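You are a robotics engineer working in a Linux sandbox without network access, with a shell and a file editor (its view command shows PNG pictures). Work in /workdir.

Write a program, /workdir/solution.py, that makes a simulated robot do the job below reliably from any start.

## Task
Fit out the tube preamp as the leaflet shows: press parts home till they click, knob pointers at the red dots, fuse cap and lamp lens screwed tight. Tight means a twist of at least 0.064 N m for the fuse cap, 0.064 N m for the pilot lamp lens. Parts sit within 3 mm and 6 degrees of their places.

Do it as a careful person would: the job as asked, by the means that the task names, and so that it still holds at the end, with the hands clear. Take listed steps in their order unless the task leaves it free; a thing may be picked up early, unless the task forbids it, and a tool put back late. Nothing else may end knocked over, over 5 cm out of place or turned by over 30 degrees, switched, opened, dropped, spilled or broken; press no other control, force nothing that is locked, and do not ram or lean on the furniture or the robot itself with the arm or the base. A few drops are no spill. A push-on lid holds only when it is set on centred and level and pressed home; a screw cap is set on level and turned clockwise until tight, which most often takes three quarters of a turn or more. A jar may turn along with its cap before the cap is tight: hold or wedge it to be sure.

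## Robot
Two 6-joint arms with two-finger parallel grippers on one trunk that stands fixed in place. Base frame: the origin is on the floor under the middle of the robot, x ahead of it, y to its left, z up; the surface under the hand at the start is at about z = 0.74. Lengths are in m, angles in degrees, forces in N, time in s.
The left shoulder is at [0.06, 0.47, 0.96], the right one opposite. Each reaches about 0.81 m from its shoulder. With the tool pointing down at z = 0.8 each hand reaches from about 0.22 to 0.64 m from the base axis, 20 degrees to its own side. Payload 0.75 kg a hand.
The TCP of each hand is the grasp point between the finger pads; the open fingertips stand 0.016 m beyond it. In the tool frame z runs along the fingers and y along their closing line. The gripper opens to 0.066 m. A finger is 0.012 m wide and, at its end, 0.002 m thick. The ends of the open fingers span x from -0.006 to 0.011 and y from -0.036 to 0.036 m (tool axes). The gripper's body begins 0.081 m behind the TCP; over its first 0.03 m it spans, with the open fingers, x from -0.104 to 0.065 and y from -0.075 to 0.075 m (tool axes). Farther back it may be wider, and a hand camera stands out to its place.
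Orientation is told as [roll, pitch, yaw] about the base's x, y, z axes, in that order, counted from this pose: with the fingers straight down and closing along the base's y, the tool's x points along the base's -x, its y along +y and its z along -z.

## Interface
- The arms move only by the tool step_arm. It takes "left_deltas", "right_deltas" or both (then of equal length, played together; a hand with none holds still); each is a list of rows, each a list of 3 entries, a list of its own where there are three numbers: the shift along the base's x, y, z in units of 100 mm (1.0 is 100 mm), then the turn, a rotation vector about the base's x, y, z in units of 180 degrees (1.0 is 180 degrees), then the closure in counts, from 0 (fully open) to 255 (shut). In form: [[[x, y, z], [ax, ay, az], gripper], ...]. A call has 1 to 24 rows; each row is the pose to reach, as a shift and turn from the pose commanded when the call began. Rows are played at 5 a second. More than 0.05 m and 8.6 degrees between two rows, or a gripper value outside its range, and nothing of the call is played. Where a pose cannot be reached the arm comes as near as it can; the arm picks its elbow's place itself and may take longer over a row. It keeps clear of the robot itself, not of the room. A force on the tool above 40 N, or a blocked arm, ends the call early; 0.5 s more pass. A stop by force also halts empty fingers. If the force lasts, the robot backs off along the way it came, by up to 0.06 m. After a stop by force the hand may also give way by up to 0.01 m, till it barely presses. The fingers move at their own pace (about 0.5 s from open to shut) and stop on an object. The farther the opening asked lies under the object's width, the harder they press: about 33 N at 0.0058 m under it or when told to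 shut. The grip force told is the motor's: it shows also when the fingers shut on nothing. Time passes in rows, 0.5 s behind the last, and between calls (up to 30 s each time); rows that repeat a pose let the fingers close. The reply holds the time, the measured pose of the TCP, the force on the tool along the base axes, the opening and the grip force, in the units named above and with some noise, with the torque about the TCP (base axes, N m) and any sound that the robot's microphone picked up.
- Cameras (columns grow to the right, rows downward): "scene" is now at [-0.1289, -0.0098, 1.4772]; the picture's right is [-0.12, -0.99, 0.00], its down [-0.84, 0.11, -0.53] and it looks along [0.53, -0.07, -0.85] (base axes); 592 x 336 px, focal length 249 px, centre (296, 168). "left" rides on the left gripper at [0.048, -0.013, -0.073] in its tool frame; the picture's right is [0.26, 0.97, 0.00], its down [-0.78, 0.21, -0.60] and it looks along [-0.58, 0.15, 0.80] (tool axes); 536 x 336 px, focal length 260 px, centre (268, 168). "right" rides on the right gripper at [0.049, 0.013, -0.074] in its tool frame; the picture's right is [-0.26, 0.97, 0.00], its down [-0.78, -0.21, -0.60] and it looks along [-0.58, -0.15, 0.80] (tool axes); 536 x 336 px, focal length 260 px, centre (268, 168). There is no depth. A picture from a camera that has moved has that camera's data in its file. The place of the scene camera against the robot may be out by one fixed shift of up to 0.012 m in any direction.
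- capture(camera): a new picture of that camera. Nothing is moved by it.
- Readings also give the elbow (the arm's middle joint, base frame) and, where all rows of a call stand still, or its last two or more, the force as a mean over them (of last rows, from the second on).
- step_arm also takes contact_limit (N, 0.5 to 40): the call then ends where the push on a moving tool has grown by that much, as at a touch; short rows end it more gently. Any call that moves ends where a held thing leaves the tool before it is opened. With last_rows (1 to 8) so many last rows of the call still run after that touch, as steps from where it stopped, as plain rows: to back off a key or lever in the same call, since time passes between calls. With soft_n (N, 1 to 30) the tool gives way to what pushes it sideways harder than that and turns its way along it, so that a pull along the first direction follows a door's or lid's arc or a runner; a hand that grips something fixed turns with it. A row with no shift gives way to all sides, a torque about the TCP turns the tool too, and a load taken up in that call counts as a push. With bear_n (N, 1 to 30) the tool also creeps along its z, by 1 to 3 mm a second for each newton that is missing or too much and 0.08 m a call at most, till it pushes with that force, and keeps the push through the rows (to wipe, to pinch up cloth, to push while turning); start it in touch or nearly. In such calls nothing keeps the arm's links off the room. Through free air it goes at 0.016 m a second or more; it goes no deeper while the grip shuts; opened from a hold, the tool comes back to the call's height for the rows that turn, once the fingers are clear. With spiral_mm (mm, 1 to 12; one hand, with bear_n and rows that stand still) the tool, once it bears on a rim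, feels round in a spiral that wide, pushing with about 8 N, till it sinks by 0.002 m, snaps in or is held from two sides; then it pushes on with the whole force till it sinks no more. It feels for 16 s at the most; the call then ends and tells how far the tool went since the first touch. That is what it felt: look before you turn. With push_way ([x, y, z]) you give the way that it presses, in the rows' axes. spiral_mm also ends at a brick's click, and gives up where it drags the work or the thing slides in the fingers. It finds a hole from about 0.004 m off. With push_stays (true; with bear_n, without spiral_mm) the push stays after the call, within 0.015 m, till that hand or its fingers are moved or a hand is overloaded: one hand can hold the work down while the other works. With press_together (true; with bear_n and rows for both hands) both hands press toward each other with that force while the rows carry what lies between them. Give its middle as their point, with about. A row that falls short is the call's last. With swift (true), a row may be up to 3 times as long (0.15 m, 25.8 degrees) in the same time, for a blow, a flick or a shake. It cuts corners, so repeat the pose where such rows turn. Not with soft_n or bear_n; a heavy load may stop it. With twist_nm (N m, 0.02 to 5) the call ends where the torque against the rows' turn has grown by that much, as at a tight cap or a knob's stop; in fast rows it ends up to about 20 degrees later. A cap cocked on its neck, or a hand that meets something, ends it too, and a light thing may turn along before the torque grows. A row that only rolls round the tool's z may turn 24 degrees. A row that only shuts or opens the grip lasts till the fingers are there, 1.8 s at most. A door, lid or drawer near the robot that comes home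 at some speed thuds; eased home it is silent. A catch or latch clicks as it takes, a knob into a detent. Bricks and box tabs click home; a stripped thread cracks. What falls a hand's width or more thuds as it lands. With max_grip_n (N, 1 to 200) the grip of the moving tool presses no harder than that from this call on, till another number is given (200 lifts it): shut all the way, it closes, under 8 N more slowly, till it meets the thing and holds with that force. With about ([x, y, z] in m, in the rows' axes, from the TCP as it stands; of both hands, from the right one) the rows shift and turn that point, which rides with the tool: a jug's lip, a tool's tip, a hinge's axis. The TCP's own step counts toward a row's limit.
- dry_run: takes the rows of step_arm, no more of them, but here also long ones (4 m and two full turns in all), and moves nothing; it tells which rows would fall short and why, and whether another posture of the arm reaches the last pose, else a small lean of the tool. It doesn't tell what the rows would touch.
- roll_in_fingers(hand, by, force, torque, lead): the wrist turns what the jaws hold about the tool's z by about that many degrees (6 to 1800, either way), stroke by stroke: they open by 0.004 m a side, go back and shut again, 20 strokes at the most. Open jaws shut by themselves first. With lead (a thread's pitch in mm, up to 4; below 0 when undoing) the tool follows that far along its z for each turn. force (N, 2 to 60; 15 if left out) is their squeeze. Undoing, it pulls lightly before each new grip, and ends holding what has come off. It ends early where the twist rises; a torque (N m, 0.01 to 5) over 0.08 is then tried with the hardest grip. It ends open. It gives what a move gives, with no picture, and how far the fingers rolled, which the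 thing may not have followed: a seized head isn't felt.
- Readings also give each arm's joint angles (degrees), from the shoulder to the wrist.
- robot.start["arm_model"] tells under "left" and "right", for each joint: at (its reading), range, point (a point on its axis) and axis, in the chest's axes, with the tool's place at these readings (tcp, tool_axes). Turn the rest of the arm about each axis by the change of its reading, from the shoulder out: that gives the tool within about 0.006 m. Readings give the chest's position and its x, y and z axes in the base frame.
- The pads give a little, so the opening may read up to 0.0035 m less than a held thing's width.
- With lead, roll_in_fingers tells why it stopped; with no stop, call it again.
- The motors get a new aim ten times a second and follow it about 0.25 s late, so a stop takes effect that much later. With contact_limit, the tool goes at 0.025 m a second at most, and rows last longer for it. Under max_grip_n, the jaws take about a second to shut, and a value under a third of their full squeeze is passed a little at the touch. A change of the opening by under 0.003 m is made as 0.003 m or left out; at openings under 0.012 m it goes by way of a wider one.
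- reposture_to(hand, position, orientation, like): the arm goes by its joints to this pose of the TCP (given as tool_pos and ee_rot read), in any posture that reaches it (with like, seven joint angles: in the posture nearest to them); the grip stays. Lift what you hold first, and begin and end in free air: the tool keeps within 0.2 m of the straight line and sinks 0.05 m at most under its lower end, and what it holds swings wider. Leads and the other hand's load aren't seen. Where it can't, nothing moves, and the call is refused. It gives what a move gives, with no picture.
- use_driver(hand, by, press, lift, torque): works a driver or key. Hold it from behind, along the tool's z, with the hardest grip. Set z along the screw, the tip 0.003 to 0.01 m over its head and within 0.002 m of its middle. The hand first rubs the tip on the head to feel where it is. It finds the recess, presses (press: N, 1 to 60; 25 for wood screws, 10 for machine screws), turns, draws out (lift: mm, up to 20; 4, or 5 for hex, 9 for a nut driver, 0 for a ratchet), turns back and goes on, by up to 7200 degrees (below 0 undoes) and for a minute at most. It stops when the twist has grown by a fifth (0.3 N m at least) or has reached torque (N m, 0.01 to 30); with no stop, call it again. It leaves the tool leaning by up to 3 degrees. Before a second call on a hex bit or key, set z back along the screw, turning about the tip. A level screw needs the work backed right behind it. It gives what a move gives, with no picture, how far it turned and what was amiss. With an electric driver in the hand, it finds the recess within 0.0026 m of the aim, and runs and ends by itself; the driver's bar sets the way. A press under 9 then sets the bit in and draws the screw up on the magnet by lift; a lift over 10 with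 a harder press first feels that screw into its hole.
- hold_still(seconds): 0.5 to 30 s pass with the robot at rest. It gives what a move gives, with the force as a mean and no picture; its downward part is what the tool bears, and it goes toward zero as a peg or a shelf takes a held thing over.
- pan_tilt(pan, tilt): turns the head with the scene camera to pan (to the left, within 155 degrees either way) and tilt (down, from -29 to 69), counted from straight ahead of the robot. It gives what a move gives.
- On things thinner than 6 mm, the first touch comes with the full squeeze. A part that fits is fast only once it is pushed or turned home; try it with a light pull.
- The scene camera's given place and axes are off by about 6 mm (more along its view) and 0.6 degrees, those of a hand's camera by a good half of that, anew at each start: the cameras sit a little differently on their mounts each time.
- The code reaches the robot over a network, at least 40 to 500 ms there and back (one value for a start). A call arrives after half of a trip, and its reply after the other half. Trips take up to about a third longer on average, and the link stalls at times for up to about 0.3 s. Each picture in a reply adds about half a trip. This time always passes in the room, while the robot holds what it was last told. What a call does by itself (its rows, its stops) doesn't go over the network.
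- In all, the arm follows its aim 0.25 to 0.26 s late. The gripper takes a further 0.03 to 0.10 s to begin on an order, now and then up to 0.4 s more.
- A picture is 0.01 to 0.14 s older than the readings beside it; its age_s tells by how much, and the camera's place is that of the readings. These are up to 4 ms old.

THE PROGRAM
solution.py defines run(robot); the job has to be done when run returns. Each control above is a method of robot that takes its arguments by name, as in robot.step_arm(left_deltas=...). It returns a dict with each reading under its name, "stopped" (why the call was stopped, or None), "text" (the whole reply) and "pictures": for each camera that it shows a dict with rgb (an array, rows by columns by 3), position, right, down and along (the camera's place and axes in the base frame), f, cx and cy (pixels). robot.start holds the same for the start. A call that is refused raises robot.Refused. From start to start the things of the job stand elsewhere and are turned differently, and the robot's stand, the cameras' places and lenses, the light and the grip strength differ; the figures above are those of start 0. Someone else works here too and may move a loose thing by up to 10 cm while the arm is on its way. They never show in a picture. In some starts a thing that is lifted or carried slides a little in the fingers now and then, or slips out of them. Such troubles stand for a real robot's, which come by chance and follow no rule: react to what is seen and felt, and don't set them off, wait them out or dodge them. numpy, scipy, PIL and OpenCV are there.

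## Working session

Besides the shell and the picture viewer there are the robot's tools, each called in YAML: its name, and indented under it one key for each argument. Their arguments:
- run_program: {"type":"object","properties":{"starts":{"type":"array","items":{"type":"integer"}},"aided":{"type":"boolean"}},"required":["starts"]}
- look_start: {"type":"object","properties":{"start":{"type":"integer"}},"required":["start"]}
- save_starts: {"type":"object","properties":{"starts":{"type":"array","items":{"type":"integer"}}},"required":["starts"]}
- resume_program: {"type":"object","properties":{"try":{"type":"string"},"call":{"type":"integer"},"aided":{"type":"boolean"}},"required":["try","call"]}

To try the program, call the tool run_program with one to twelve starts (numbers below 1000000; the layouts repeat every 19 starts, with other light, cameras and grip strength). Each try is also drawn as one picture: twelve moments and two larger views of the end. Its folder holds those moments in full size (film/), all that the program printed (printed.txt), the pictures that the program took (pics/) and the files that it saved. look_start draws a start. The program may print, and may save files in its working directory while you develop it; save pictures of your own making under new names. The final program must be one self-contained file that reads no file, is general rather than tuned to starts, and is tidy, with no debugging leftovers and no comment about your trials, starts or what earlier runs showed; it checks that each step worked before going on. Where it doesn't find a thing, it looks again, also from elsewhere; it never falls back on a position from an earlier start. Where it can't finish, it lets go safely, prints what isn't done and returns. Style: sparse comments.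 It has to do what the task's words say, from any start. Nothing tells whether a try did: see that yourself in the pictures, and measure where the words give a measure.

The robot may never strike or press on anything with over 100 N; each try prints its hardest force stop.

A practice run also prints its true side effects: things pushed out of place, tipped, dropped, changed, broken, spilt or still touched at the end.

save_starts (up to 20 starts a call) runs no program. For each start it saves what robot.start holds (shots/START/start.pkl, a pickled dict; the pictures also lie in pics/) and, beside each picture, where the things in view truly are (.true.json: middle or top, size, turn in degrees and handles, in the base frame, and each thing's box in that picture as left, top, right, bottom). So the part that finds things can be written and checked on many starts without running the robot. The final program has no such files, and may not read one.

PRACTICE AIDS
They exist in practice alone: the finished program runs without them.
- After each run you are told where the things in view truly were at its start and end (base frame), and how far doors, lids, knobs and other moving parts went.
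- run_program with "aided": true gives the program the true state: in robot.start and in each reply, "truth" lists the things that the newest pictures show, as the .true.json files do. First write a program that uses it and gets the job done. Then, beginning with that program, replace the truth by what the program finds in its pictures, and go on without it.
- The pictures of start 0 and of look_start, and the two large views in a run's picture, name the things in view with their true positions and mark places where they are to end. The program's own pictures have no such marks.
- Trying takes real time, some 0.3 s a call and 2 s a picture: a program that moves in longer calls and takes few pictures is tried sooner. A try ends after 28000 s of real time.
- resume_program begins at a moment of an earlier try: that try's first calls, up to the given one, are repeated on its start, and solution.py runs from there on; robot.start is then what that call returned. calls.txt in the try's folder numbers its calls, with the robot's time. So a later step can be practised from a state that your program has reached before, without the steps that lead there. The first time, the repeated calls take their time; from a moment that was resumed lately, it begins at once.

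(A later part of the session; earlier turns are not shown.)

```bash
cd /workdir && sed -n 620,1110p solution.py
```

```text
SHOULDER, ELBOW = np.arange(6) == 1, np.arange(6) == 2
PLAY = np.radians([0.14, 0.8, 0.34, 0.08, 0.13, 0.10])     # half the friction band of each joint
SAG = np.radians([0, -1.2, -0.32, 0, -0.14, 0])            # the middle of that band
SAG_RANGE = np.radians([0.15, 0.35, 0.45, 0.35, 0.35, 0.35])
STIFFNESS = np.array([135.0, 230.0, 230.0, 30.0, 80.0, 16.0])
# Three cross-sections of a finger from its pad's middle line, a little on the large side.
FINGER = MM * np.array([[(6.5, 0, 17.5), (6.5, 3, 17.5), (-6.5, 3, 17.5), (-6.5, 0, 17.5)],
                        [(14, 0, -20), (15, 19, -20), (-15, 19, -20), (-14, 0, -20)],
                        [(21, 0, -42), (28, 42, -42), (-26, 35, -50), (-22, 0, -50)]])
FINGER_EDGES = MM * np.array([((-3, 0, 16.5), (3, 0, 16.5)), ((-20.4, 3.9, -30), (-5.55, 0, 14)),
                              ((5.5, 2.15, 14), (10.85, 11.1, -10))])
# Gripper body, camera and motor as boxes in the tool frame.
BODY = MM * np.array([((-32, -78, -110), (32, 78, -58)), ((32, -35, -95), (70, 35, -60)),
                      ((-104, -25, -145), (-32, 25, -95))])
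PAD = MM * np.array([0, 0, 8])


def hand_points(opening):
    """Points on the outside of the hand, in the tool frame."""
    loops = np.concatenate([np.linspace(a, b, 6) for a, b in zip(FINGER, FINGER[1:])])
    finger = np.concatenate([loops + t * (np.roll(loops, 1, 1) - loops) for t in (0, 0.33, 0.67)]).reshape(-1, 3)
    points = [(finger + [0, opening / 2, 0]) * [1, side, 1] for side in (-1, 1)]
    for low, high in BODY:
        box = np.stack(np.meshgrid(*[np.linspace(a, b, int((b - a) / 0.014) + 2) for a, b in zip(low, high)]), -1)
        points += [face.reshape(-1, 3) for face in (box[0], box[-1], box[:, 0], box[:, -1], box[:, :, -1])]
    return np.concatenate(points)


class Arm:
    """One arm. Poses are in the chassis frame, and the joints' friction is led by the command."""

    def __init__(self, robot, side, chassis):
        self.robot, self.side, self.chassis = robot, side, chassis
        self.sign = 1 if side == 'left' else -1
        self.chain = Chain(robot.start, side)
        self.offsets, self.drag = np.zeros(6), np.zeros(6)
        self.trim = SAG
        self.opening, self.fixes, self.heard, self.astray = OPEN, [], '', False
        self.note(robot.start)
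        self.aim = self.q
        self.told_mount = inv(self.chain.forward(self.q)) @ camera_pose(robot.start['pictures'][side])
        self.mount = self.given_mount = self.told_mount
        self.jaw, self.looks = np.eye(4), 1

    def note(self, reply):
        def reading(name):
            return np.array(reply[f'{self.side}_{name}'])

        axes = Rotation.from_euler('xyz', reading('ee_rot'), degrees=True).as_matrix() @ TOOL_DOWN
        joints = np.radians(reading('joint angles'))[Chain.JOINTS]
        finer = self.chain.inverse(pose(axes, reading('tool_pos')), joints, limited=False)
        self.q = joints if finer is None else finer
        self.width, self.torque = float(reading('width')), reading('torque')
        self.stopped = bool(reply.get('stopped')) or 'out of reach' in reply['text']
        self.heard += str(reply.get('heard', ''))

    def at(self, q):
        return inv(self.chassis) @ self.chain.forward(q + self.offsets) @ self.jaw

    @property
    def tool(self):
        return self.at(self.q)

    def heading(self, point):
        """Direction from the shoulder to a point, in degrees."""
        way = point[:2] - apply(inv(self.chassis), self.chain.points[0])[:2]
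        return np.arctan2(way[1], way[0]) / DEG

    def distance(self, point):
        return norm(apply(self.chassis, point) - self.chain.points[0])

    def solve(self, goal, near=None):
        if near is None:
            heading = self.heading(goal[:3, 3])
            twist = rotvec(leaning(heading, 0).T @ goal[:3, :3])[2] / DEG
            near = np.radians([-self.sign * heading, 20, 80, 0, 60, -self.sign * twist])
        q = self.chain.inverse(self.chassis @ goal @ inv(self.jaw), near + self.offsets)
        return None if q is None else q - self.offsets

    def reaches(self, goal, spare=8):
        q = self.solve(goal)
        return q is not None and q[2] > self.chain.limits[2, 0] + spare * DEG

    def at_ease(self, goal, spare):
        """Whether the arm reaches a pose with its wrist well bent, so that no joint has to spin round."""
        if not self.reaches(goal, spare):
            return False
        roll, bend = self.solve(goal)[3:5] / DEG
        return abs(roll) < 55 and bend > 15

    def send(self, aims, then=None, **options):
        """Plays joint aims as rows. With then, three more rows bring the fingers to that opening."""
        steps = [(aim, self.opening) for aim in aims]
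        if then is not None:
            self.opening = min(then, OPEN)
            steps += [(aims[-1] if aims else self.aim, self.opening)] * 3
        for first in range(0, len(steps), 24):
            origin, rows = self.chain.forward(self.aim), []
            for aim, opening in steps[first:first + 24]:
                T = self.chain.forward(aim)
                rows.append([((T - origin)[:3, 3] * 10).tolist(), (rotvec(T @ inv(origin)) / np.pi).tolist(),
                             round(255 * (1 - opening / OPEN))])
            self.note(self.robot.step_arm(**{self.side + '_deltas': rows}, **options))
            self.aim = self.q if self.stopped else aim
            self.astray |= self.stopped or 'bear_n' in options
            if self.stopped:
                return False
        return True

    def bridge(self, aims):
        """The aims, with as many between them as the limits on a row ask for."""
        rows = [self.aim]
        for aim in aims:
            for parts in count(1):
                between = np.linspace(rows[-1], aim, parts + 1)
                poses = [self.chain.forward(q) for q in between]
                if all(norm((B - A)[:3, 3]) < 0.047 and norm(rotvec(B @ inv(A))) < 8.1 * DEG
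                       for A, B in zip(poses, poses[1:])):
                    break
            rows += list(between[1:])
        return rows[1:]

    def follow(self, path, free=True, still=False):
        """Goes through the joint readings of the path. Joints that are to be still rest within their friction."""
        moving = np.logical_not(still)
        aims, q, turned_at, rest = [], self.q, self.q, self.q + self.trim
        for target in path:
            drag = moving * np.where(np.abs(target - q) > 0.02 * DEG, np.sign(target - q), self.drag)
            turned_at, self.drag, q = np.where(drag == self.drag, turned_at, q), drag, target
            aims.append(np.where(moving, target + self.trim + PLAY * self.drag, rest))
        done = self.send(self.bridge(aims))
        if done and free:
            short = q - self.q
            telling = moving & (((self.q - turned_at) * self.drag > 0.1 * DEG) | (short * self.drag > 0))
            self.trim = SAG + np.clip(self.trim - SAG + 0.2 * short * telling, -SAG_RANGE, SAG_RANGE)
        return done

    def must_solve(self, goal, near=None):
        q = self.solve(goal, near)
        if q is None:
            raise Mishap(f'a place is out of reach for the {self.side} arm')
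        return q

    def straight(self, q, goal, stride):
        """Path along a line that slows down at its end."""
        start, path = self.at(q), []
        length = max(norm((goal - start)[:3, 3]), 0.12 * norm(rotvec(goal @ inv(start))))
        steps = list(np.linspace(0, 1, int(length / stride) + 2)[1:-1])
        if min(length, stride) > 5 * MM:
            steps.append(1 - 0.25 / (len(steps) + 1))
        for t in steps:
            between = self.solve(blend(start, goal, t), q)
            if between is not None:
                q = between
                path.append(q)
        return path + [self.must_solve(goal, q)]

    def curve(self, q, goal):
        """Quick path by the joints that slows down at its end."""
        target = self.must_solve(goal)
        rows = max(norm((goal - self.at(q))[:3, 3]) / 0.035, np.abs(target - q).max() / (7 * DEG))
        path = list(np.linspace(q, target, int(rows) + 2))
        return path[1:-1] + [target + (path[-2] - target) * t for t in (0.4, 0.1, 0.0)]

    def line(self, goal, stride=15 * MM, free=True):
        return self.follow(self.straight(self.q, goal, stride), free)

    def swing(self, goal):
        return self.follow(self.curve(self.q, goal))

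    def lifted(self, T, height):
        """The pose raised to a height, and drawn toward the shoulder as far as the reach asks for."""
        T = raised(T, max(0.0, height - T[2, 3]))
        for _ in range(30):
            if self.reaches(T, 9):
                break
            T = pose(None, -4 * MM * leaning(self.heading(T[:3, 3]), 90)[:, 2]) @ T
        return T

    def rise(self, by):
        """Straight up into free air, where the commanded pose is made known again if a push has changed it."""
        goal = self.lifted(self.tool, self.tool[2, 3] + by)
        for _ in range(4):
            self.line(goal, 7 * MM, free=not self.astray)
            if not self.astray:
                return
            self.aim = self.q + self.trim + PLAY * self.drag
            if self.tool[2, 3] > goal[2, 3] - 8 * MM:
                break
        self.reset(self.lifted(goal, max(goal[2, 3], self.tool[2, 3]) + 5 * MM))

    def steer(self, q, goal, point):
        """Joint readings with the elbow as in q that put a point of the tool where the goal has it."""
        def misfit(v):
            T = self.at(q + v)
            return np.r_[(apply(T, point) - apply(goal, point)) / (0.1 * MM), rotvec(T @ inv(goal)) / (0.4 * DEG)]

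        return q + adjust(misfit, np.where(ELBOW, 1e-5, 1), soft=1e9)[0]

    def above(self, goal, point, height):
        """The pose from which the hand can sink onto the goal with a still elbow."""
        return self.at(self.steer(self.must_solve(goal), raised(goal, height), point))

    def sink(self, goal, point, beyond=None):
        """Brings a point of the tool straight down to its place. The elbow stays still, for it moves in jerks.

        Where a touch is expected, the hand goes on beyond that place by the shoulder alone, so that it does not skid.
        """
        def gap(q):
            return (apply(self.at(q), point) - apply(goal, point))[2]

        if norm(rotvec(self.at(self.steer(self.q, goal, point)) @ inv(goal))) > 2 * DEG:
            self.line(self.above(goal, point, gap(self.q)))
        free, target = beyond is None, self.steer(self.q, goal, point)
        lift = SHOULDER * DEG / (gap(target + SHOULDER * DEG) - gap(target))
        early, end = (4 * MM, -beyond) if beyond else (0, 0)
        over = raised(self.at(target + early * lift), -early)
        heights = np.linspace(gap(self.q), end, int(abs(gap(self.q) - end) / ((7 if free else 3) * MM)) + 2)[1:]
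        path = [self.steer(self.q, raised(over, height), point) if height > early else target + height * lift
                for height in heights]
        return self.follow(path, free, ELBOW)

    def reset(self, goal):
        """Joint move of the robot's own, which also makes the commanded pose known."""
        target = self.must_solve(goal)
        self.drag, self.astray = np.sign(target - self.q), False
        self.aim = target + self.trim + PLAY * self.drag
        T = self.chain.forward(self.aim)
        angles = Rotation.from_matrix(T[:3, :3] @ TOOL_DOWN).as_euler('xyz', degrees=True)
        try:
            self.note(self.robot.reposture_to(hand=self.side, position=T[:3, 3].tolist(), orientation=angles.tolist(),
                                              like=np.degrees(np.insert(self.aim, 2, 0)).tolist()))
        except self.robot.Refused:
            self.aim = self.q + self.trim

    def let_go(self, opening):
        """Takes the push off, then opens the fingers."""
        self.drag = np.zeros(6)
        self.send(self.bridge(list(np.linspace(self.aim, self.q + self.trim, 4)[1:])), opening)

    def bear(self, force):
        """Feels for the hole under the held part and pushes it in."""
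        self.send([self.aim] * 2, bear_n=force, push_way=[0, 0, -1], spiral_mm=4)

    def push(self, force, point):
        """Presses straight down at a point, by as much as the soft joints yield to that force."""
        T, J = self.chain.forward(self.q + self.offsets, True)
        lever = apply(self.chassis, point) - T[:3, 3]
        lean = J.T @ np.r_[-force * UP, np.cross(lever, -force * UP)] / STIFFNESS
        aim = self.q + self.trim + lean + PLAY * np.sign(lean) * [0, 1, 1, 0, 1, 0]
        return self.send(self.bridge(list(np.linspace(self.aim, aim, 4)[1:]) + [aim]))

    def look(self):
        reply = self.robot.capture(camera=self.side)
        self.heard += str(reply.get('heard', ''))
        picture, self.looks = reply['pictures'][self.side], self.looks + 1
        told = camera_pose(picture)
        self.told_mount = blend(self.told_mount, inv(self.chain.forward(self.q)) @ told, 1 / self.looks)
        finer = self.chain.inverse(told @ inv(self.told_mount), self.q, limited=False)
        self.q = self.q if finer is None else finer
        shot = Shot(picture, self.tool @ self.mount)
        for side in (-1, 1) if self.width > 15 * MM else ():
            corners = (FINGER.reshape(-1, 3) + [0, self.width / 2, 0]) * [1, side, 1]
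            outline = cv2.convexHull(np.int32(shot.project(corners, self.mount)))
            cv2.fillConvexPoly(shot.free, outline, 0.0)
        return shot

    def find_fingers(self, shots):
        """Moves the tool frame to the middle of the fingertips, as the camera shows them."""
        shot = shots[0]
        shot.rgb, shot.blurs, shot.camera = np.max([s.rgb for s in shots], 0), {}, self.mount
        shot.free = np.ones_like(shot.free)
        t = (np.arange(16).reshape(4, 4, 1) + 0.5) / 16
        runs = [((a + t * (b - a) + [0, OPEN / 2, 0]) * [1, side, 1], (0 * t + b - a) * [side, 1, side])
                for side in (-1, 1) for a, b in FINGER_EDGES]
        points, tangents = map(np.concatenate, zip(*runs))

        def drawn(shift):
            uv = shot.project(points + shift)
            return uv, unit(shot.project(points + shift + 0.01 * tangents) - uv)[..., ::-1] * [1, -1]

        usual = np.array([2.6 * MM, 0, 0])
        shifts = usual + MM * np.mgrid[-6:6.1:1.5, -6:6.1:1.5, -9:9.1:1.5].reshape(3, -1).T
        uv, normal = drawn(shifts[:, None, None])
        light = np.log(shot.blurred(1.5).max(2) + 20)
        contrast = (shot.sample(uv + 3 * normal, light) - shot.sample(uv - 3 * normal, light)).mean(2)
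        shift = shifts[np.abs(np.tanh(contrast).mean(1)).argmax()]
        for reach in (5, 3, 2):
            uv, normal = drawn(shift)
            offset, _ = nearest_edges(shot, uv, normal, reach)
            shift = usual + adjust(lambda v: (((drawn(usual + v)[0] - uv) * normal).sum(2).mean(1) - offset) / 0.5,
                                   [3 * MM] * 3, shift - usual)[0]
        self.jaw = pose(None, shift)
        self.mount, self.given_mount = inv(self.jaw) @ self.mount, inv(self.jaw) @ self.given_mount

    def keep_fix(self, camera, information):
        """Stores where the marks show the camera to be at the present joint readings."""
        scatter = np.linalg.inv(information) + np.diag(np.repeat([0.3 * MM, 0.1 * DEG], 3) ** 2)
        self.fixes.append((self.q, camera, np.linalg.cholesky(np.linalg.inv(scatter)).T))


def calibrate(arms, rough):
    """Fits the joint offsets, the camera mounts and the chassis pose to all camera fixes."""
    prior = np.r_[[0.015, 0.015, 0.004, 0.05], ([0.06] * 6 + [0.004] * 3 + [0.008] * 3) * len(arms)]

    def adopt(v):
        chassis = pose(rot(UP * v[3]) @ rough[:3, :3], rough[:3, 3] + v[:3])
        for arm, own in zip(arms, v[4:].reshape(-1, 12)):
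            arm.chassis, arm.offsets, arm.mount = chassis, own[:6], arm.given_mount @ screw(own[6:])

    def misfit(v):
        adopt(v)
        return np.concatenate([weight @ unscrew(inv(camera) @ arm.at(q) @ arm.mount)
                               for arm in arms for q, camera, weight in arm.fixes])

    v, _ = adjust(misfit, prior, soft=1000, rounds=3)
    v, _ = adjust(misfit, prior, v, soft=4)
    return np.sqrt(np.mean(misfit(v) ** 2))


# ---------------------------------------------------------------- the work place

TOP_HEIGHT = 0.802
# Views of the printed marks: fingertip place in mm, then heading, tilt and roll in degrees.
SURVEY = {
    'left': [((-40, 150, 120), 30, 40, -135), ((-60, 80, 130), -30, 40, -90), ((-140, 180, 100), -15, 0, -90),
             ((-80, 190, 80), 15, 0, -45), ((10, 0, 110), 0, 25, 135), ((-130, 15, 110), 15, 35, 0)],
    'right': [((-100, -60, 130), -30, 40, 90), ((10, -110, 160), 30, 40, 45), ((-70, -120, 100), 30, 5, 45),
              ((-130, -130, 110), 30, 40, -90), ((-80, 30, 80), -30, 40, 0), ((-140, -90, 90), -15, 0, 0)]}


class Cell:
    """Both arms, and where the chassis stands between them."""

    def __init__(self, robot):
        self.robot = robot
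        self.rough = self.sight_chassis()
        self.arms = self.left, self.right = [Arm(robot, side, self.rough) for side in ('left', 'right')]

    def sight_chassis(self):
        score, chassis = find_chassis(self.robot.start['pictures']['scene'], TOP_HEIGHT)
        for pan in (0, 25, -25):
            if score < 0.45:
                self.robot.pan_tilt(pan=pan, tilt=50)
                score, chassis = find_chassis(self.robot.capture(camera='scene')['pictures']['scene'], TOP_HEIGHT)
        if score < 0.35:
            raise Trouble('the chassis was not found')
        return chassis

    def other(self, arm):
        return self.right if arm is self.left else self.left

    def rest_pose(self, arm):
        point = apply(inv(arm.chassis), [0.38, 0.29 * arm.sign, 0.98])
        return pose(leaning(arm.heading(point), 15), point)

    def survey(self):
        """Calibrates each arm against the marks printed on the chassis."""
        for arm in self.arms:
            arm.reset(self.rest_pose(arm))
        shots = {arm: [] for arm in self.arms}
        for arm in self.arms:
            for attempt, (point, turn, tilt, roll) in enumerate(SURVEY[arm.side] * 2):
                if attempt >= 6 and len(arm.fixes) >= 5:
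                    break
                point = MM * np.array(point) + UP * 0.02 * (attempt >= 6)
                view = pose(leaning(arm.heading(point) + turn, tilt, roll), point)
                if not arm.reaches(view, 2):
                    continue
                arm.swing(view)
                shots[arm].append(arm.look())
                marks, camera, information = find_marks(shots[arm][-1])
                if len(marks) >= 10:
                    arm.keep_fix(camera, information)
                    misfit = calibrate(self.arms, self.rough)
            if len(arm.fixes) < 3 or misfit > 3:
                raise Trouble(f'the {arm.side} camera could not make out the chassis')
            arm.swing(self.rest_pose(arm))
        for arm in self.arms:
            arm.find_fingers(shots[arm])


# ---------------------------------------------------------------- what stands where

class Seat:
    """A place on the chassis, in mm.

    Heights of the part's foot: at home, led down to, caught, where it stands on the rim, and clear of everything.
    """

    def __init__(self, name, kind, x, y, heights, radius=0):
        home, self.led, self.caught, self.rim, self.entry = MM * np.array(heights)
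        self.name, self.kind, self.radius, self.pose = name, kind, radius * MM, pose(None, (x * MM, y * MM, home))

    def at(self, height):
        return raised(self.pose, height - self.pose[2, 3])


class Part:
    """A part with the pose of its foot; x is along a knob's pointer or a plug's key."""

    def __init__(self, kind, T, likeness):
        self.kind, self.pose, self.likeness, self.seated = kind, T, likeness, False


Move = namedtuple('Move', 'merit arm part grasp goal put')
VALVES = [('V4', -22), ('V3', 28), ('V2', 78), ('V1', 128)]
SEATS = ([Seat(name, kind, 62, y, (1, 0.5, 5.5, 8, 8), 15) for name, kind, y in
          (('INPUT 2', TRANSFORMER, 50), ('INPUT 1', TRANSFORMER, 115), ('RECTIFIER', RECTIFIER, -22))]
         + [Seat(name, TUBE, 2, y, (1, 0.5, 5.5, 7.6, 8), 12) for name, y in VALVES]
         + [Seat(name, SHIELD, 2, y, (0.5, 24, 43, 24, 59)) for name, y in VALVES]
         + [Seat('FUSE', FUSE, -58, -131, (0, 11, 16.5, 11, 21), 10),
            Seat('POWER', LENS, -58, -83, (2, 2, 6.6, 7.4, 15), 8),
            Seat('FUSE', CAP, -58, -131, (12.3, 12, 19, 21, 31))]
         + [Seat(name, kind, -62, y, (3, 4, 8.5, 12, 12), 4) for name, kind, y in
            zip(('GAIN 1', 'LEVEL 1', 'GAIN 2', 'LEVEL 2'), (GAIN, LEVEL, GAIN, LEVEL), SHAFTS)])
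KNOBS, SCREWED, PINNED = (GAIN, LEVEL), (CAP, LENS), (TRANSFORMER, RECTIFIER, TUBE)
KEYED = KNOBS + PINNED + (SHIELD,)
# The chassis, a little low so that fingertips may come near its top, and its mains transformer.
BLOCKS = MM * np.array([((-97, -162, -60), (97, 162, -4)), ((19, -151, 0), (101, -69, 63))])
TILTS = np.arange(0, 49, 4)
GAP, STROKE = 15 * MM, 120


def yaw_of(T):
    return np.arctan2(T[1, 0], T[0, 0]) / DEG


def tilt_of(T):
    """Angle between the z axis and the vertical, in degrees."""
    return np.arccos(min(abs(T[2, 2]), 1.0)) / DEG


def grasp_pose(kind, T, heading, tilt):
    """Tool pose that has the pads on the axis of a standing part."""
    return pose(leaning(heading, tilt), T[:3, 3] + UP * kind.grip) @ pose(None, -PAD)


def part_points(kind):
    angle, z = np.meshgrid(np.radians(np.arange(0, 360, 30)), np.linspace(0, kind.height, 5))
    return np.c_[kind.radius * np.cos(angle.ravel()), kind.radius * np.sin(angle.ravel()), z.ravel()]


def clearance(points, parts):
    """Least distance of each set of points from the chassis and the parts."""
    gaps = [np.maximum(low - points, points - high).max(-1).min(-1) for low, high in BLOCKS]
    posts = [(seat.at(0), seat.radius, seat.entry) for seat in SEATS if seat.radius]
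    low, high = points.reshape(-1, 3).min(0), points.reshape(-1, 3).max(0)
    for T, radius, height in posts + [(part.pose, part.kind.radius, part.kind.height) for part in parts]:
        if np.maximum(low - T[:3, 3], T[:3, 3] - high).max() < height + 0.04:
            own = (points - T[:3, 3]) @ T[:3, :3]
            gaps.append(np.maximum(np.hypot(own[..., 0], own[..., 1]) - radius,
                                   np.abs(own[..., 2] - height / 2) - height / 2).min(-1))
    return np.min(gaps, 0)


def merits(poses, opening, parts):
    """Room round the hand at each tool pose, in mm up to what is ample; far below zero where there is none."""
    hand = hand_points(opening)
    room = clearance(np.array([apply(T, hand) for T in poses]), parts) / MM
    return np.where(room > 1.5, np.minimum(room, 10), -1000)


def grips(arm, kind, T, parts, headings):
    """Merit of each tilt and heading for a grip on a part that stands at T."""
    room = np.array([merits([grasp_pose(kind, T, heading, tilt) for heading in headings], kind.width + GAP, parts)
                     for tilt in TILTS])
    aside = np.abs(headings - arm.heading(T[:3, 3]))
    return room - 0.04 * aside - 1000 * (aside > 85) - 0.08 * TILTS[:, None]


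def plan_move(arm, part, goal, others, setbacks, steepest=48):
    """The best way to take a standing part and put it at the goal, or None. Each setback varies the choice."""
    kind, keyed, spread = part.kind, part.kind in KEYED, np.arange(-80, 81, 10)
    takes = 10 * round(arm.heading(part.pose[:3, 3]) / 10) + spread
    puts = takes + yaw_of(goal @ inv(part.pose)) if keyed else arm.heading(goal[:3, 3]) + spread
    merit = grips(arm, kind, part.pose, others, takes)[:, :, None] + grips(arm, kind, goal, others, puts)[:, None]
    merit -= 1000 * (keyed * (1 - np.eye(len(takes))) + (TILTS > steepest)[:, None, None])
    merit += min(setbacks, 2.5) * np.random.default_rng(setbacks).random(merit.shape)

    @cache
    def reached(putting, heading, tilt):
        T = grasp_pose(kind, goal if putting else part.pose, heading, tilt)
        return arm.at_ease(T, 15) and arm.at_ease(raised(T, 0.07), 0)

    for index in np.argsort(-merit, axis=None)[:(merit > -100).sum()]:
        t, i, j = np.unravel_index(index, merit.shape)
        if reached(True, puts[j], TILTS[t]) and reached(False, takes[i], TILTS[t]):
            return Move(merit[t, i, j], arm, part, grasp_pose(kind, part.pose, takes[i], TILTS[t]),
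                        goal, grasp_pose(kind, goal, puts[j], TILTS[t]))
    return None
```

```bash
cd /workdir && sed -n 1110,1629p solution.py
```

```text
    return None


def stroke_pose(seat, heading, tilt):
    return grasp_pose(seat.kind, seat.at(seat.led + 3 * MM), heading, tilt)


def plan_stroke(arm, seat, others):
    """Heading and tilt at which a clockwise stroke has the most room and stays in reach."""
    plans = []
    for aside in range(-30, 31, 10):
        heading = arm.heading(seat.pose[:3, 3]) + STROKE / 2 + aside
        for tilt in TILTS[:6]:
            poses = [stroke_pose(seat, heading - turn, tilt) for turn in range(0, STROKE + 1, 15)]
            near = arm.reaches(raised(poses[0], 0.02)) and arm.reaches(poses[-1])
            merit = merits(poses, seat.kind.width + GAP, others).min() - 0.02 * abs(aside) - 0.2 * tilt
            plans.append((near, merit, heading, tilt))
    return max(plans)[2:]


# ---------------------------------------------------------------- the job

# Views of loose parts: the point looked at, from the middle of their area, and its distance in mm, then rise and turn.
STOCK_VIEWS = [((0, 0, -30), 280, 57, 0), ((10, -25, -30), 270, 54, 40), ((10, -15, -30), 270, 54, -40),
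               ((120, -5, -20), 240, 48, 0)]
AREAS = MM * np.array([(0, 270, 0), (-180, 110, 0), (-110, 380, 0)])
RELAYS = MM * np.array([(-185, y) for y in (-50, 0, -100, 50, -150)])
# Aims of the tries at a seat, away from the shoulder: this is where sight and arm are least sure.
OUTWARD = MM * np.array([-0.3, -1.3, 0.6, -0.6, -2.3, 1.4, -1.3, -0.3])
TURNING_GRIP, TIGHT = 25, 0.11     # the twist asked for, and what friction may add to its reading


class Job(Cell):
    """Fits the parts one by one, and looks at the outcome of each step."""

    def __init__(self, robot):
        super().__init__(robot)
        self.parts, self.losses, self.arm, self.setbacks = [], np.zeros((0, 3)), self.left, 0
        self.load = self.held = self.imprint = self.lost = None
        self.bias = np.eye(4)

    def others(self, part):
        return [other for other in self.parts if other is not part]

    def missing(self, kind):
        return kind.count - sum(part.kind is kind for part in self.parts)

    def nearest_arms(self, point):
        return sorted(self.arms, key=lambda arm: arm.distance(point))

    @property
    def tool(self):
        return self.bias @ self.arm.tool

    @property
    def foot(self):
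        return (self.tool @ self.held)[:3, 3]

    # ------------------------------------------------------------ moving

    def use(self, arm):
        if arm is not self.arm:
            self.travel(self.rest_pose(self.arm))
            self.arm = arm

    def travel(self, goal):
        """Up, across and down to a tool pose, just high enough to clear everything."""
        arm = self.arm
        if arm.astray:
            arm.rise(0.02)
        points = hand_points(max(arm.opening, arm.width))
        if self.load:
            points = np.r_[points, apply(self.held, part_points(self.load.kind))]
        for height in np.arange(min(arm.tool[2, 3], goal[2, 3], 0.2), 0.21, 8 * MM):
            up = arm.straight(arm.q, arm.lifted(arm.tool, height), 20 * MM)
            across = arm.curve(up[-1], arm.lifted(goal, height))
            swept = np.array([apply(arm.at(q), points) for q in np.linspace(up[-1], across[-1], 3 * len(across))])
            if min(clearance(swept, self.others(self.load)).min(), swept[..., 2].min() - RACK) > 13 * MM:
                break
        down = arm.straight(across[-1], goal, 15 * MM) if height > goal[2, 3] else []
        self.bias = np.eye(4)
        arrived = arm.follow(up + across + down)
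        if self.load:
            self.check_load()
        if not arrived or norm((arm.tool - goal)[:3, 3]) > 0.025:
            arm.astray = True
            raise Mishap('the arm met something on its way')

    def sink(self, goal, point, beyond=None):
        """Comes down onto a tool pose, with the error that the marks last showed taken off."""
        self.arm.sink(inv(self.bias) @ goal, point, beyond)

    def back_off(self, part):
        """Lifts the open fingers clear of the part between them."""
        tips = apply(self.tool, [0, 0, 0.017])[2]
        self.arm.rise(max(part.pose[2, 3] + part.kind.height + 0.016 - tips, 0.015))

    # ------------------------------------------------------------ looking

    def look(self):
        """A picture whose camera pose is corrected by the marks that it shows."""
        shot = self.arm.look()
        camera = correct_camera(shot)
        if camera is not None:
            self.bias = camera @ inv(shot.camera)
        shot.camera = self.bias @ shot.camera
        return shot

    def view(self, target, distance, rise, turn):
        arm = self.arm
        heading = arm.heading(target) + turn
        R = leaning(heading, 57 - rise)
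        goal = pose(R, target - distance * leaning(heading, 90 - rise)[:, 2] - R @ arm.mount[:3, 3])
        arm.opening = OPEN
        self.travel(arm.lifted(goal, 0))
        return self.look()

    def take_stock(self, arm, middle, hard_to_see=None):
        """Looks at the area round a point from several sides, and notes the loose parts that stand there."""
        self.use(arm)
        shots = [self.view(middle + MM * np.array(target) * [1, arm.sign, 1], distance * MM, rise, turn)
                 for target, distance, rise, turn in STOCK_VIEWS]
        self.note_stock(shots, middle + MM * np.array([30, 20 * arm.sign, 0]), hard_to_see)

    def note_stock(self, shots, middle, hard_to_see):
        self.parts = [part for part in self.parts if part.seated or norm((part.pose[:3, 3] - middle)[:2]) > 0.15
                      or likeness(shots, part.kind, shifted(part.pose, grid(3 * MM, MM)), 1.2).max() > 0.25]
        spots = middle + grid(0.18, 3 * MM)
        spots = spots[np.minimum(*[arm.distance(spots) for arm in self.arms]) < 0.79]
        inside = (np.abs(spots[:, :2]) < BLOCKS[0, 1, :2]).all(1)
        sure = [part.kind for part in self.parts if part.likeness > 0.5]
        wanted, found = {kind: kind.count - sure.count(kind) for kind in KINDS}, []
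        for level in (TABLE, MAT, HOLES, PLATE):
            free = (inside == (level == PLATE)) & (clearance(spots[:, None] + UP * (level + 0.01), self.parts) > 8 * MM)
            poses = shifted(np.eye(4), spots[free] + UP * level)
            found += [(score - 0.04 * (level != (HOLES if kind in PINNED else MAT)), kind, T)
                      for kind in KINDS if wanted[kind] and free.any()
                      for score, T in search(shots, kind, poses, wanted[kind] + 1)]
        for score, kind, T in sorted(found, key=lambda entry: -entry[0]):
            needed = (0.27 if kind is hard_to_see else 0.34) + 0.03 * sum(norm(T[:3, 3] - self.losses) < 0.012)
            if score < needed or clearance(apply(T, [UP * 0.01]), self.parts) < 0.7 * kind.radius:
                continue
            if not self.missing(kind):
                weakest = min((part for part in self.parts if part.kind is kind), key=lambda part: part.likeness)
                if score < weakest.likeness + 0.05:
                    continue
                self.parts.remove(weakest)
            for shot in shots:
                T = with_pointer(shot, kind, T)
            self.parts.append(Part(kind, T, score))

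    def look_around(self):
        self.survey()
        for arm in self.arms:
            self.take_stock(arm, AREAS[0] * [1, arm.sign, 1])

    def seek(self, kind):
        """Looks for missing parts: where one was lost, then beside the chassis, then farther off."""
        places = [(arm, area * [1, arm.sign, 1]) for area in AREAS for arm in (self.arm, self.other(self.arm))]
        if self.lost is not None:
            places.insert(0, (self.nearest_arms(self.lost)[0], self.lost * [1, 1, 0]))
        self.lost = None
        for hard_to_see, (arm, middle) in product((None, kind), places):
            self.take_stock(arm, middle, hard_to_see)
            if not self.missing(kind):
                break

    def lose(self, part, why):
        self.parts.remove(part)
        self.lost = self.foot if self.load else part.pose[:3, 3]
        self.losses = np.r_[self.losses, [self.lost]]
        self.load = None
        raise Mishap(f'a {part.kind.name} {why}')

    def locate(self, part, span, earlier=()):
        """Looks at a part from near by, within a span round where it was. Gives the picture."""
        shot, kind = self.look(), part.kind

        def refine(T):
            shift, share = fit_outline([*earlier, shot], kind.shape, T, 2 * MM, (6, 4, 3, 2))
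            T = with_pointer(shot, kind, pose(None, shift) @ T)
            return share + likeness([shot], kind, T[None], 1.5)[0] - 8 * norm((T - part.pose)[:3, 3]), T

        rough = search([shot], kind, shifted(part.pose, grid(span, 1.5 * MM)), 1)
        merit, T = max(map(refine, [part.pose] + [T for _, T in rough]), key=lambda fit: fit[0])
        if merit < 0.66:
            self.lose(part, 'is no longer where it was')
        part.pose, part.likeness = T, 1.0
        return shot

    def see_load(self, touched=False):
        """Finds how the held part lies in the fingers now."""
        self.check_load()
        shot, part = self.look(), self.load
        pad = self.tool @ pose(None, PAD)
        held = self.imprint.track(shot, pad, pose(None, -PAD) @ self.held, touched)
        part.pose = with_pointer(shot, part.kind, pad @ held)
        self.held, self.imprint = inv(self.tool) @ part.pose, Imprint(shot, part.kind, part.pose)

    def check_load(self):
        if self.arm.width < 0.5 * self.load.kind.width:
            self.lose(self.load, 'has left the fingers')

    def inspect(self, part, seat):
        """Looks at a part that has been let go of in its seat, and gives its pose against the seat."""
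        kind = part.kind
        poses = shifted(seat.pose, MM * np.mgrid[-1.5:1.6:0.5, -1.5:1.6:0.5, -1:8.1:0.75].reshape(3, -1).T)
        for turn in (None, 0, 35):
            shot = self.look() if turn is None else self.view(apply(seat.pose, UP * kind.height / 2), 0.17, 57, turn)
            total, seen = outline_scores(shot, kind.bare, poses, 1.0)
            scores = total / (seen + 2)
            T = poses[scores.argmax()]
            shift, _ = fit_outline([shot], kind.bare, T, MM, (2, 1.5))
            part.pose = with_pointer(shot, kind, pose(None, shift) @ T)
            if scores.max() > 0.3:
                return inv(seat.pose) @ part.pose
        self.lose(part, 'has not stayed in its seat')

    # ------------------------------------------------------------ taking and putting

    def take(self, move):
        """Grips a part and lifts it. False if it stands too far from where the grasp was planned."""
        arm, part, grasp = move.arm, move.part, move.grasp
        kind, planned = part.kind, part.pose[:3, 3]
        self.use(arm)

        def aim():
            return pose(None, part.pose[:3, 3] - planned) @ grasp

        arm.opening = kind.width + GAP
        height = max(0.045, kind.height - kind.grip + 0.024)
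        back = height * max(0, tilt_of(grasp) - 16) / 32 * unit(grasp[:3, 2] * [1, 1, 0])
        self.travel(pose(None, -back) @ arm.above(grasp, PAD, height))
        first = self.locate(part, 21 * MM)
        for attempt in range(4):
            if norm(part.pose[:3, 3] - planned) > 7 * MM:
                return False
            self.sink(aim(), PAD)
            shot = self.locate(part, 9 * MM, [first])
            error = apply(self.tool, PAD) - apply(aim(), PAD)
            if max(norm(error[:2]), abs(error[2] + 0.5 * MM)) < (2.7 + 0.4 * attempt) * MM:
                break
            arm.rise(0.022)
        else:
            return False
        self.imprint = Imprint(shot, kind, part.pose)
        if not self.shut(part, 200):
            self.lose(part, 'was not between the fingers')
        self.load, self.held = part, inv(self.tool) @ part.pose
        axis = self.held[:3, 2]
        self.held[:3, :3] = turn_between(axis, unit(axis * [1, 0, 1])) @ self.held[:3, :3]
        self.held[1, 3] = 0
        self.see_load()
        arm.line(raised(arm.tool, 0.02), 4 * MM, free=False)
        self.check_load()
        return True

    def shut(self, part, force):
        """Closes the fingers on a part, and opens them again if it is not there."""
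        arm = self.arm
        arm.send([], 0, max_grip_n=force)
        found = abs(arm.width - part.kind.width) < 4 * MM
        if not found:
            arm.let_go(max(arm.width + GAP / 2, part.kind.width + GAP))
        return found

    def holding(self, goal, put):
        """The tool pose that has the load at a goal. A part without a key is turned as suits the planned tool pose."""
        keyed = self.load.kind in KEYED and goal[2, 3] > RACK
        return goal @ pose(rot(UP * DEG * (0 if keyed else yaw_of(put @ self.held @ inv(goal))))) @ inv(self.held)

    def carry(self, goal, put, height):
        self.travel(self.arm.above(self.holding(goal, put), self.held[:3, 3], height))
        self.see_load()

    def lower(self, goal, put, beyond):
        self.sink(self.holding(goal, put), self.held[:3, 3], beyond)
        self.check_load()

    def release(self):
        self.arm.let_go(self.load.kind.width + GAP)
        self.load = None

    def set_down(self, goal, put):
        part = self.load
        self.carry(goal, put, 0.018)
        self.lower(goal, put, 4 * MM)
        part.pose = pose(rot(UP * yaw_of(self.tool @ self.held) * DEG), np.r_[self.foot[:2], goal[2, 3]])
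        self.release()
        self.back_off(part)

    def free_spots(self, part):
        return [spot for spot in RELAYS if clearance(np.array([[*spot, TABLE + 0.01]]), self.others(part)) > 0.04]

    def put_aside(self):
        """Stands the load on the table in front of the chassis."""
        arm = self.arm
        arm.rise(0.02)
        goals = [(pose(None, (*spot, TABLE)), pose(leaning(arm.heading(spot) + aside, max(tilt_of(self.held), 5))))
                 for aside in (0, -25, 25, -50, 50) for spot in self.free_spots(self.load)]
        self.set_down(*max(goals, key=lambda goal: arm.at_ease(self.holding(*goal), 12)))

    def relay(self, loose):
        """Puts one of the parts on the table in front of the chassis, where both arms reach it."""
        for part, turn, rank in product(loose, sorted(range(-160, 181, 20), key=abs), range(2)):
            arm = self.nearest_arms(part.pose[:3, 3])[rank]
            moves = [plan_move(arm, part, pose(rot(UP * turn * DEG), (*spot, TABLE)), self.others(part), self.setbacks)
                     for spot in self.free_spots(part)]
            if any(moves):
                move = max(filter(None, moves), key=lambda move: move.merit - 20 * abs(move.goal[1, 3] - RELAYS[0, 1]))
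                if self.take(move):
                    self.set_down(move.goal, move.put)
                return
        self.lose(loose[0], 'stands where no hand can take it')

    # ------------------------------------------------------------ fitting

    def latched(self):
        return self.arm.heard.count('snap') > self.arm.heard.count('pop')

    def enter(self, seat, put):
        """Brings the load into its seat far enough to be let go of. True if it went straight in."""
        arm, kind = self.arm, seat.kind
        rim, clear = seat.at(seat.rim), seat.entry + 14 * MM
        outward = leaning(arm.heading(rim[:3, 3]), 90)[:, 2] * (0.5 if kind is FUSE else 1)
        self.carry(rim, put, clear - seat.rim)
        for attempt, shift in enumerate(np.tile(OUTWARD, 3 if kind is FUSE else 1)):
            self.lower(pose(None, shift * outward) @ rim, put, seat.rim - seat.led)
            blocked = self.foot[2] > seat.caught and kind is not FUSE
            if blocked:
                arm.push(3, self.foot)
            feel = blocked and self.foot[2] > seat.caught and attempt % 4 == 3
            if feel:
                arm.bear(6)
            if self.foot[2] < seat.caught or feel or self.latched():
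                self.see_load(True)
                depth, aside = seat.caught - self.foot[2], norm((self.foot - seat.pose[:3, 3])[:2])
                if self.latched() or (depth > 0 and aside < 2 * MM + depth / 2):
                    return tilt_of(self.tool @ self.held) < 4 and not (feel or (kind in KNOBS and (blocked or attempt)))
            arm.rise(clear - self.foot[2])
            self.see_load(True)
        raise Mishap(f'the {kind.name} does not go in')

    def push_until_click(self, point, forces):
        for force in forces:
            if self.latched() or not self.arm.push(force, point):
                break

    def press_home(self, part, seat):
        """Presses on the top of a part with the fingertips until it clicks."""
        arm, kind = self.arm, seat.kind
        top = seat.pose[:3, 3] + UP * (kind.height - 6.5 * MM * (kind is TUBE))
        headings = arm.heading(top) + np.arange(-60, 61, 15)
        poses = [pose(leaning(heading, tilt), top) @ pose(None, (-5 * MM * (tilt > 0), 0, -16.5 * MM))
                 for tilt in TILTS for heading in headings]
        merit = merits(poses, 12 * MM, [other for other in self.parts if norm((other.pose - seat.pose)[:2, 3]) > 0.01])
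        merit -= (0.2 * TILTS[:, None] + 0.04 * np.abs(headings - arm.heading(top))).ravel()
        goal = next((poses[k] for k in np.argsort(-merit) if arm.at_ease(poses[k], 16)), poses[-1])
        tips = apply(inv(goal), top)
        arm.opening = 0 if kind is FUSE else 12 * MM
        self.travel(arm.above(goal, tips, 0.028))
        self.look()
        self.sink(raised(goal, 2 * MM), tips, 3 * MM)
        self.push_until_click(top, (5,) if kind is FUSE else (8, 14, 20, 25, 30))
        arm.rise(0.03)
        arm.send([], kind.width + GAP)

    def aim_pointer(self, part, seat):
        """Turns a knob that stands on its shaft, between the open fingers, toward the red dot."""
        arm, middle = self.arm, pose(None, seat.pose[:3, 3])
        for _ in range(3):
            between_pads = norm(apply(self.tool, PAD) - apply(part.pose, UP * part.kind.grip)) < 6 * MM
            if abs(yaw_of(part.pose)) < 2 or not between_pads:
                return
            if self.shut(part, 200):
                off = yaw_of(with_pointer(self.look(), part.kind, part.pose))
                arm.line(middle @ pose(rot(-UP * off * DEG)) @ inv(middle) @ arm.tool, free=False)
                arm.let_go(part.kind.width + GAP)
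            self.inspect(part, seat)

    def twist(self, seat, heading, tilt, turn, lift):
        """Turns the hand about the axis of a seat, from a heading on. Gives the clockwise twist at the end."""
        arm, q, path = self.arm, self.arm.q, []
        for angle in np.linspace(0, turn, int(abs(turn) / 8.05) + 2)[1:]:
            q = arm.must_solve(inv(self.bias) @ raised(stroke_pose(seat, heading + angle, tilt), lift), q)
            path.append(q)
        arm.follow(path, False)
        return -arm.torque @ self.tool[:3, 2]

    def screw_tight(self, part, seat):
        """Turns a part clockwise until it is down and the fingers slip on it at more than the twist asked for."""
        arm, kind, twists, placed = self.arm, seat.kind, [], False
        heading, tilt = plan_stroke(arm, seat, self.others(part))
        start = stroke_pose(seat, heading, tilt)
        for stroke in range(28):
            error = apply(self.tool, PAD) - apply(start, PAD)
            if arm.astray or not placed or norm(error[:2]) > 3.5 * MM or abs(error[2]) > 4 * MM:
                self.back_off(part)
                arm.opening = kind.width + GAP
                self.travel(arm.above(start, PAD, 0.028))
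                self.look()
                self.sink(start, PAD)
            if not self.shut(part, TURNING_GRIP if stroke < 15 else 200):
                if not placed and stroke:
                    self.lose(part, 'has not stayed in its seat')
                placed = False
                continue
            placed = True
            twists.append(sum(self.twist(seat, heading - turn, tilt, -STROKE / 3, -2 * MM)
                              for turn in np.arange(0, STROKE, STROKE / 3) if not arm.astray) / 3 * (not arm.astray))
            arm.let_go(kind.width + GAP)
            tight = len(twists) > 3 and sum(twist > TIGHT for twist in twists[-3:]) >= 2
            if tight and self.inspect(part, seat)[2, 3] < 1.8 * MM:
                return
            if not arm.astray:
                self.twist(seat, heading - STROKE, tilt, STROKE, MM)
        raise Trouble(f'the {kind.name} does not come tight')

    def home(self, part, seat):
        return part.pose[2, 3] < seat.pose[2, 3] + 2.5 * MM if part.kind is FUSE else self.latched()

    def fasten(self, part, seat):
        """Presses or screws home a part that stands in its seat, and checks that it is."""
        kind = part.kind
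        if kind in SCREWED:
            self.screw_tight(part, seat)
            self.back_off(part)
        else:
            self.inspect(part, seat)
            if kind in KNOBS and not self.latched():
                self.aim_pointer(part, seat)
            self.back_off(part)
            for _ in range(3):
                if not self.home(part, seat):
                    self.press_home(part, seat)
                    self.inspect(part, seat)
            if not self.home(part, seat):
                raise Mishap(f'the {kind.name} does not go home')
            if kind in KNOBS and abs(yaw_of(part.pose)) > 4.5:
                raise Mishap(f'the {kind.name} points past its dot')
        part.pose, part.seated = seat.pose, True

    def plan(self, seat, loose):
        """A move that takes one of the parts straight to the seat, or None."""
        steepest = 48 if seat.kind is RECTIFIER else 28
        moves = (plan_move(arm, part, seat.at(seat.led), self.others(part), self.setbacks, steepest)
                 for part in loose for arm in self.nearest_arms(seat.pose[:3, 3]))
        return next(filter(None, moves), None)

    def bring(self, seat):
        """One try at getting a part into the seat. Gives it, or None if it was only moved or found elsewhere."""
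        kind = seat.kind
        if self.missing(kind):
            self.seek(kind)
        loose = sorted((part for part in self.parts if part.kind is kind and not part.seated),
                       key=lambda part: min(arm.distance(part.pose[:3, 3]) for arm in self.arms))
        if not loose:
            raise Trouble(f'no {kind.name} was found for {seat.name}')
        inside = [part for part in loose if norm((part.pose - seat.pose)[:2, 3]) < 5 * MM]
        if inside and kind in SCREWED:
            self.use(self.nearest_arms(seat.pose[:3, 3])[0])
            return inside[0]
        move = self.plan(seat, inside or loose)
        if not move:
            return self.relay(inside or loose)
        if not self.take(move):
            return None
        move.arm.heard = ''
        if self.enter(seat, move.put) and kind in KNOBS + PINNED:
            self.push_until_click(self.foot, (8, 14, 19))
        self.release()
        move.part.pose = raised(seat.pose, 2.5 * MM * (kind in SCREWED))
        return move.part

    def fit(self, seat):
        kind, self.setbacks = seat.kind, 0
        for _ in range(14):
            try:
                part = self.bring(seat)
                if part:
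                    return self.fasten(part, seat)
            except (Mishap, ValueError, self.robot.Refused) as why:
                print(f'{seat.name}: {why}')
                self.setbacks += 1
                self.free_hand()
        raise Trouble(f'no {kind.name} could be fitted at {seat.name}')

    def free_hand(self):
        """Sets down whatever is held, and lifts the hand."""
        for _ in range(3):
            try:
                return self.put_aside() if self.load else self.arm.rise(0.04)
            except Mishap as why:
                print(why)
        raise Trouble('the hand could not be freed')

    def park(self):
        if self.load:
            self.free_hand()
        self.arm.opening = max(self.arm.opening, 0.03)
        self.travel(self.rest_pose(self.arm))


def run(robot):
    job, left = None, list(SEATS)
    try:
        job = Job(robot)
        job.look_around()
        while left:
            job.fit(left[0])
            left.pop(0)
    except Exception as why:
        print(f'Stopped: {why}.')
    try:
        if job:
            job.park()
    except Exception as why:
        print(f'The hand is not parked: {why}.')
    undone = ', '.join(f'{seat.kind.name} at {seat.name}' for seat in left)
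    print(f'Not done: {undone}.' if left else 'All parts are fitted.')
```

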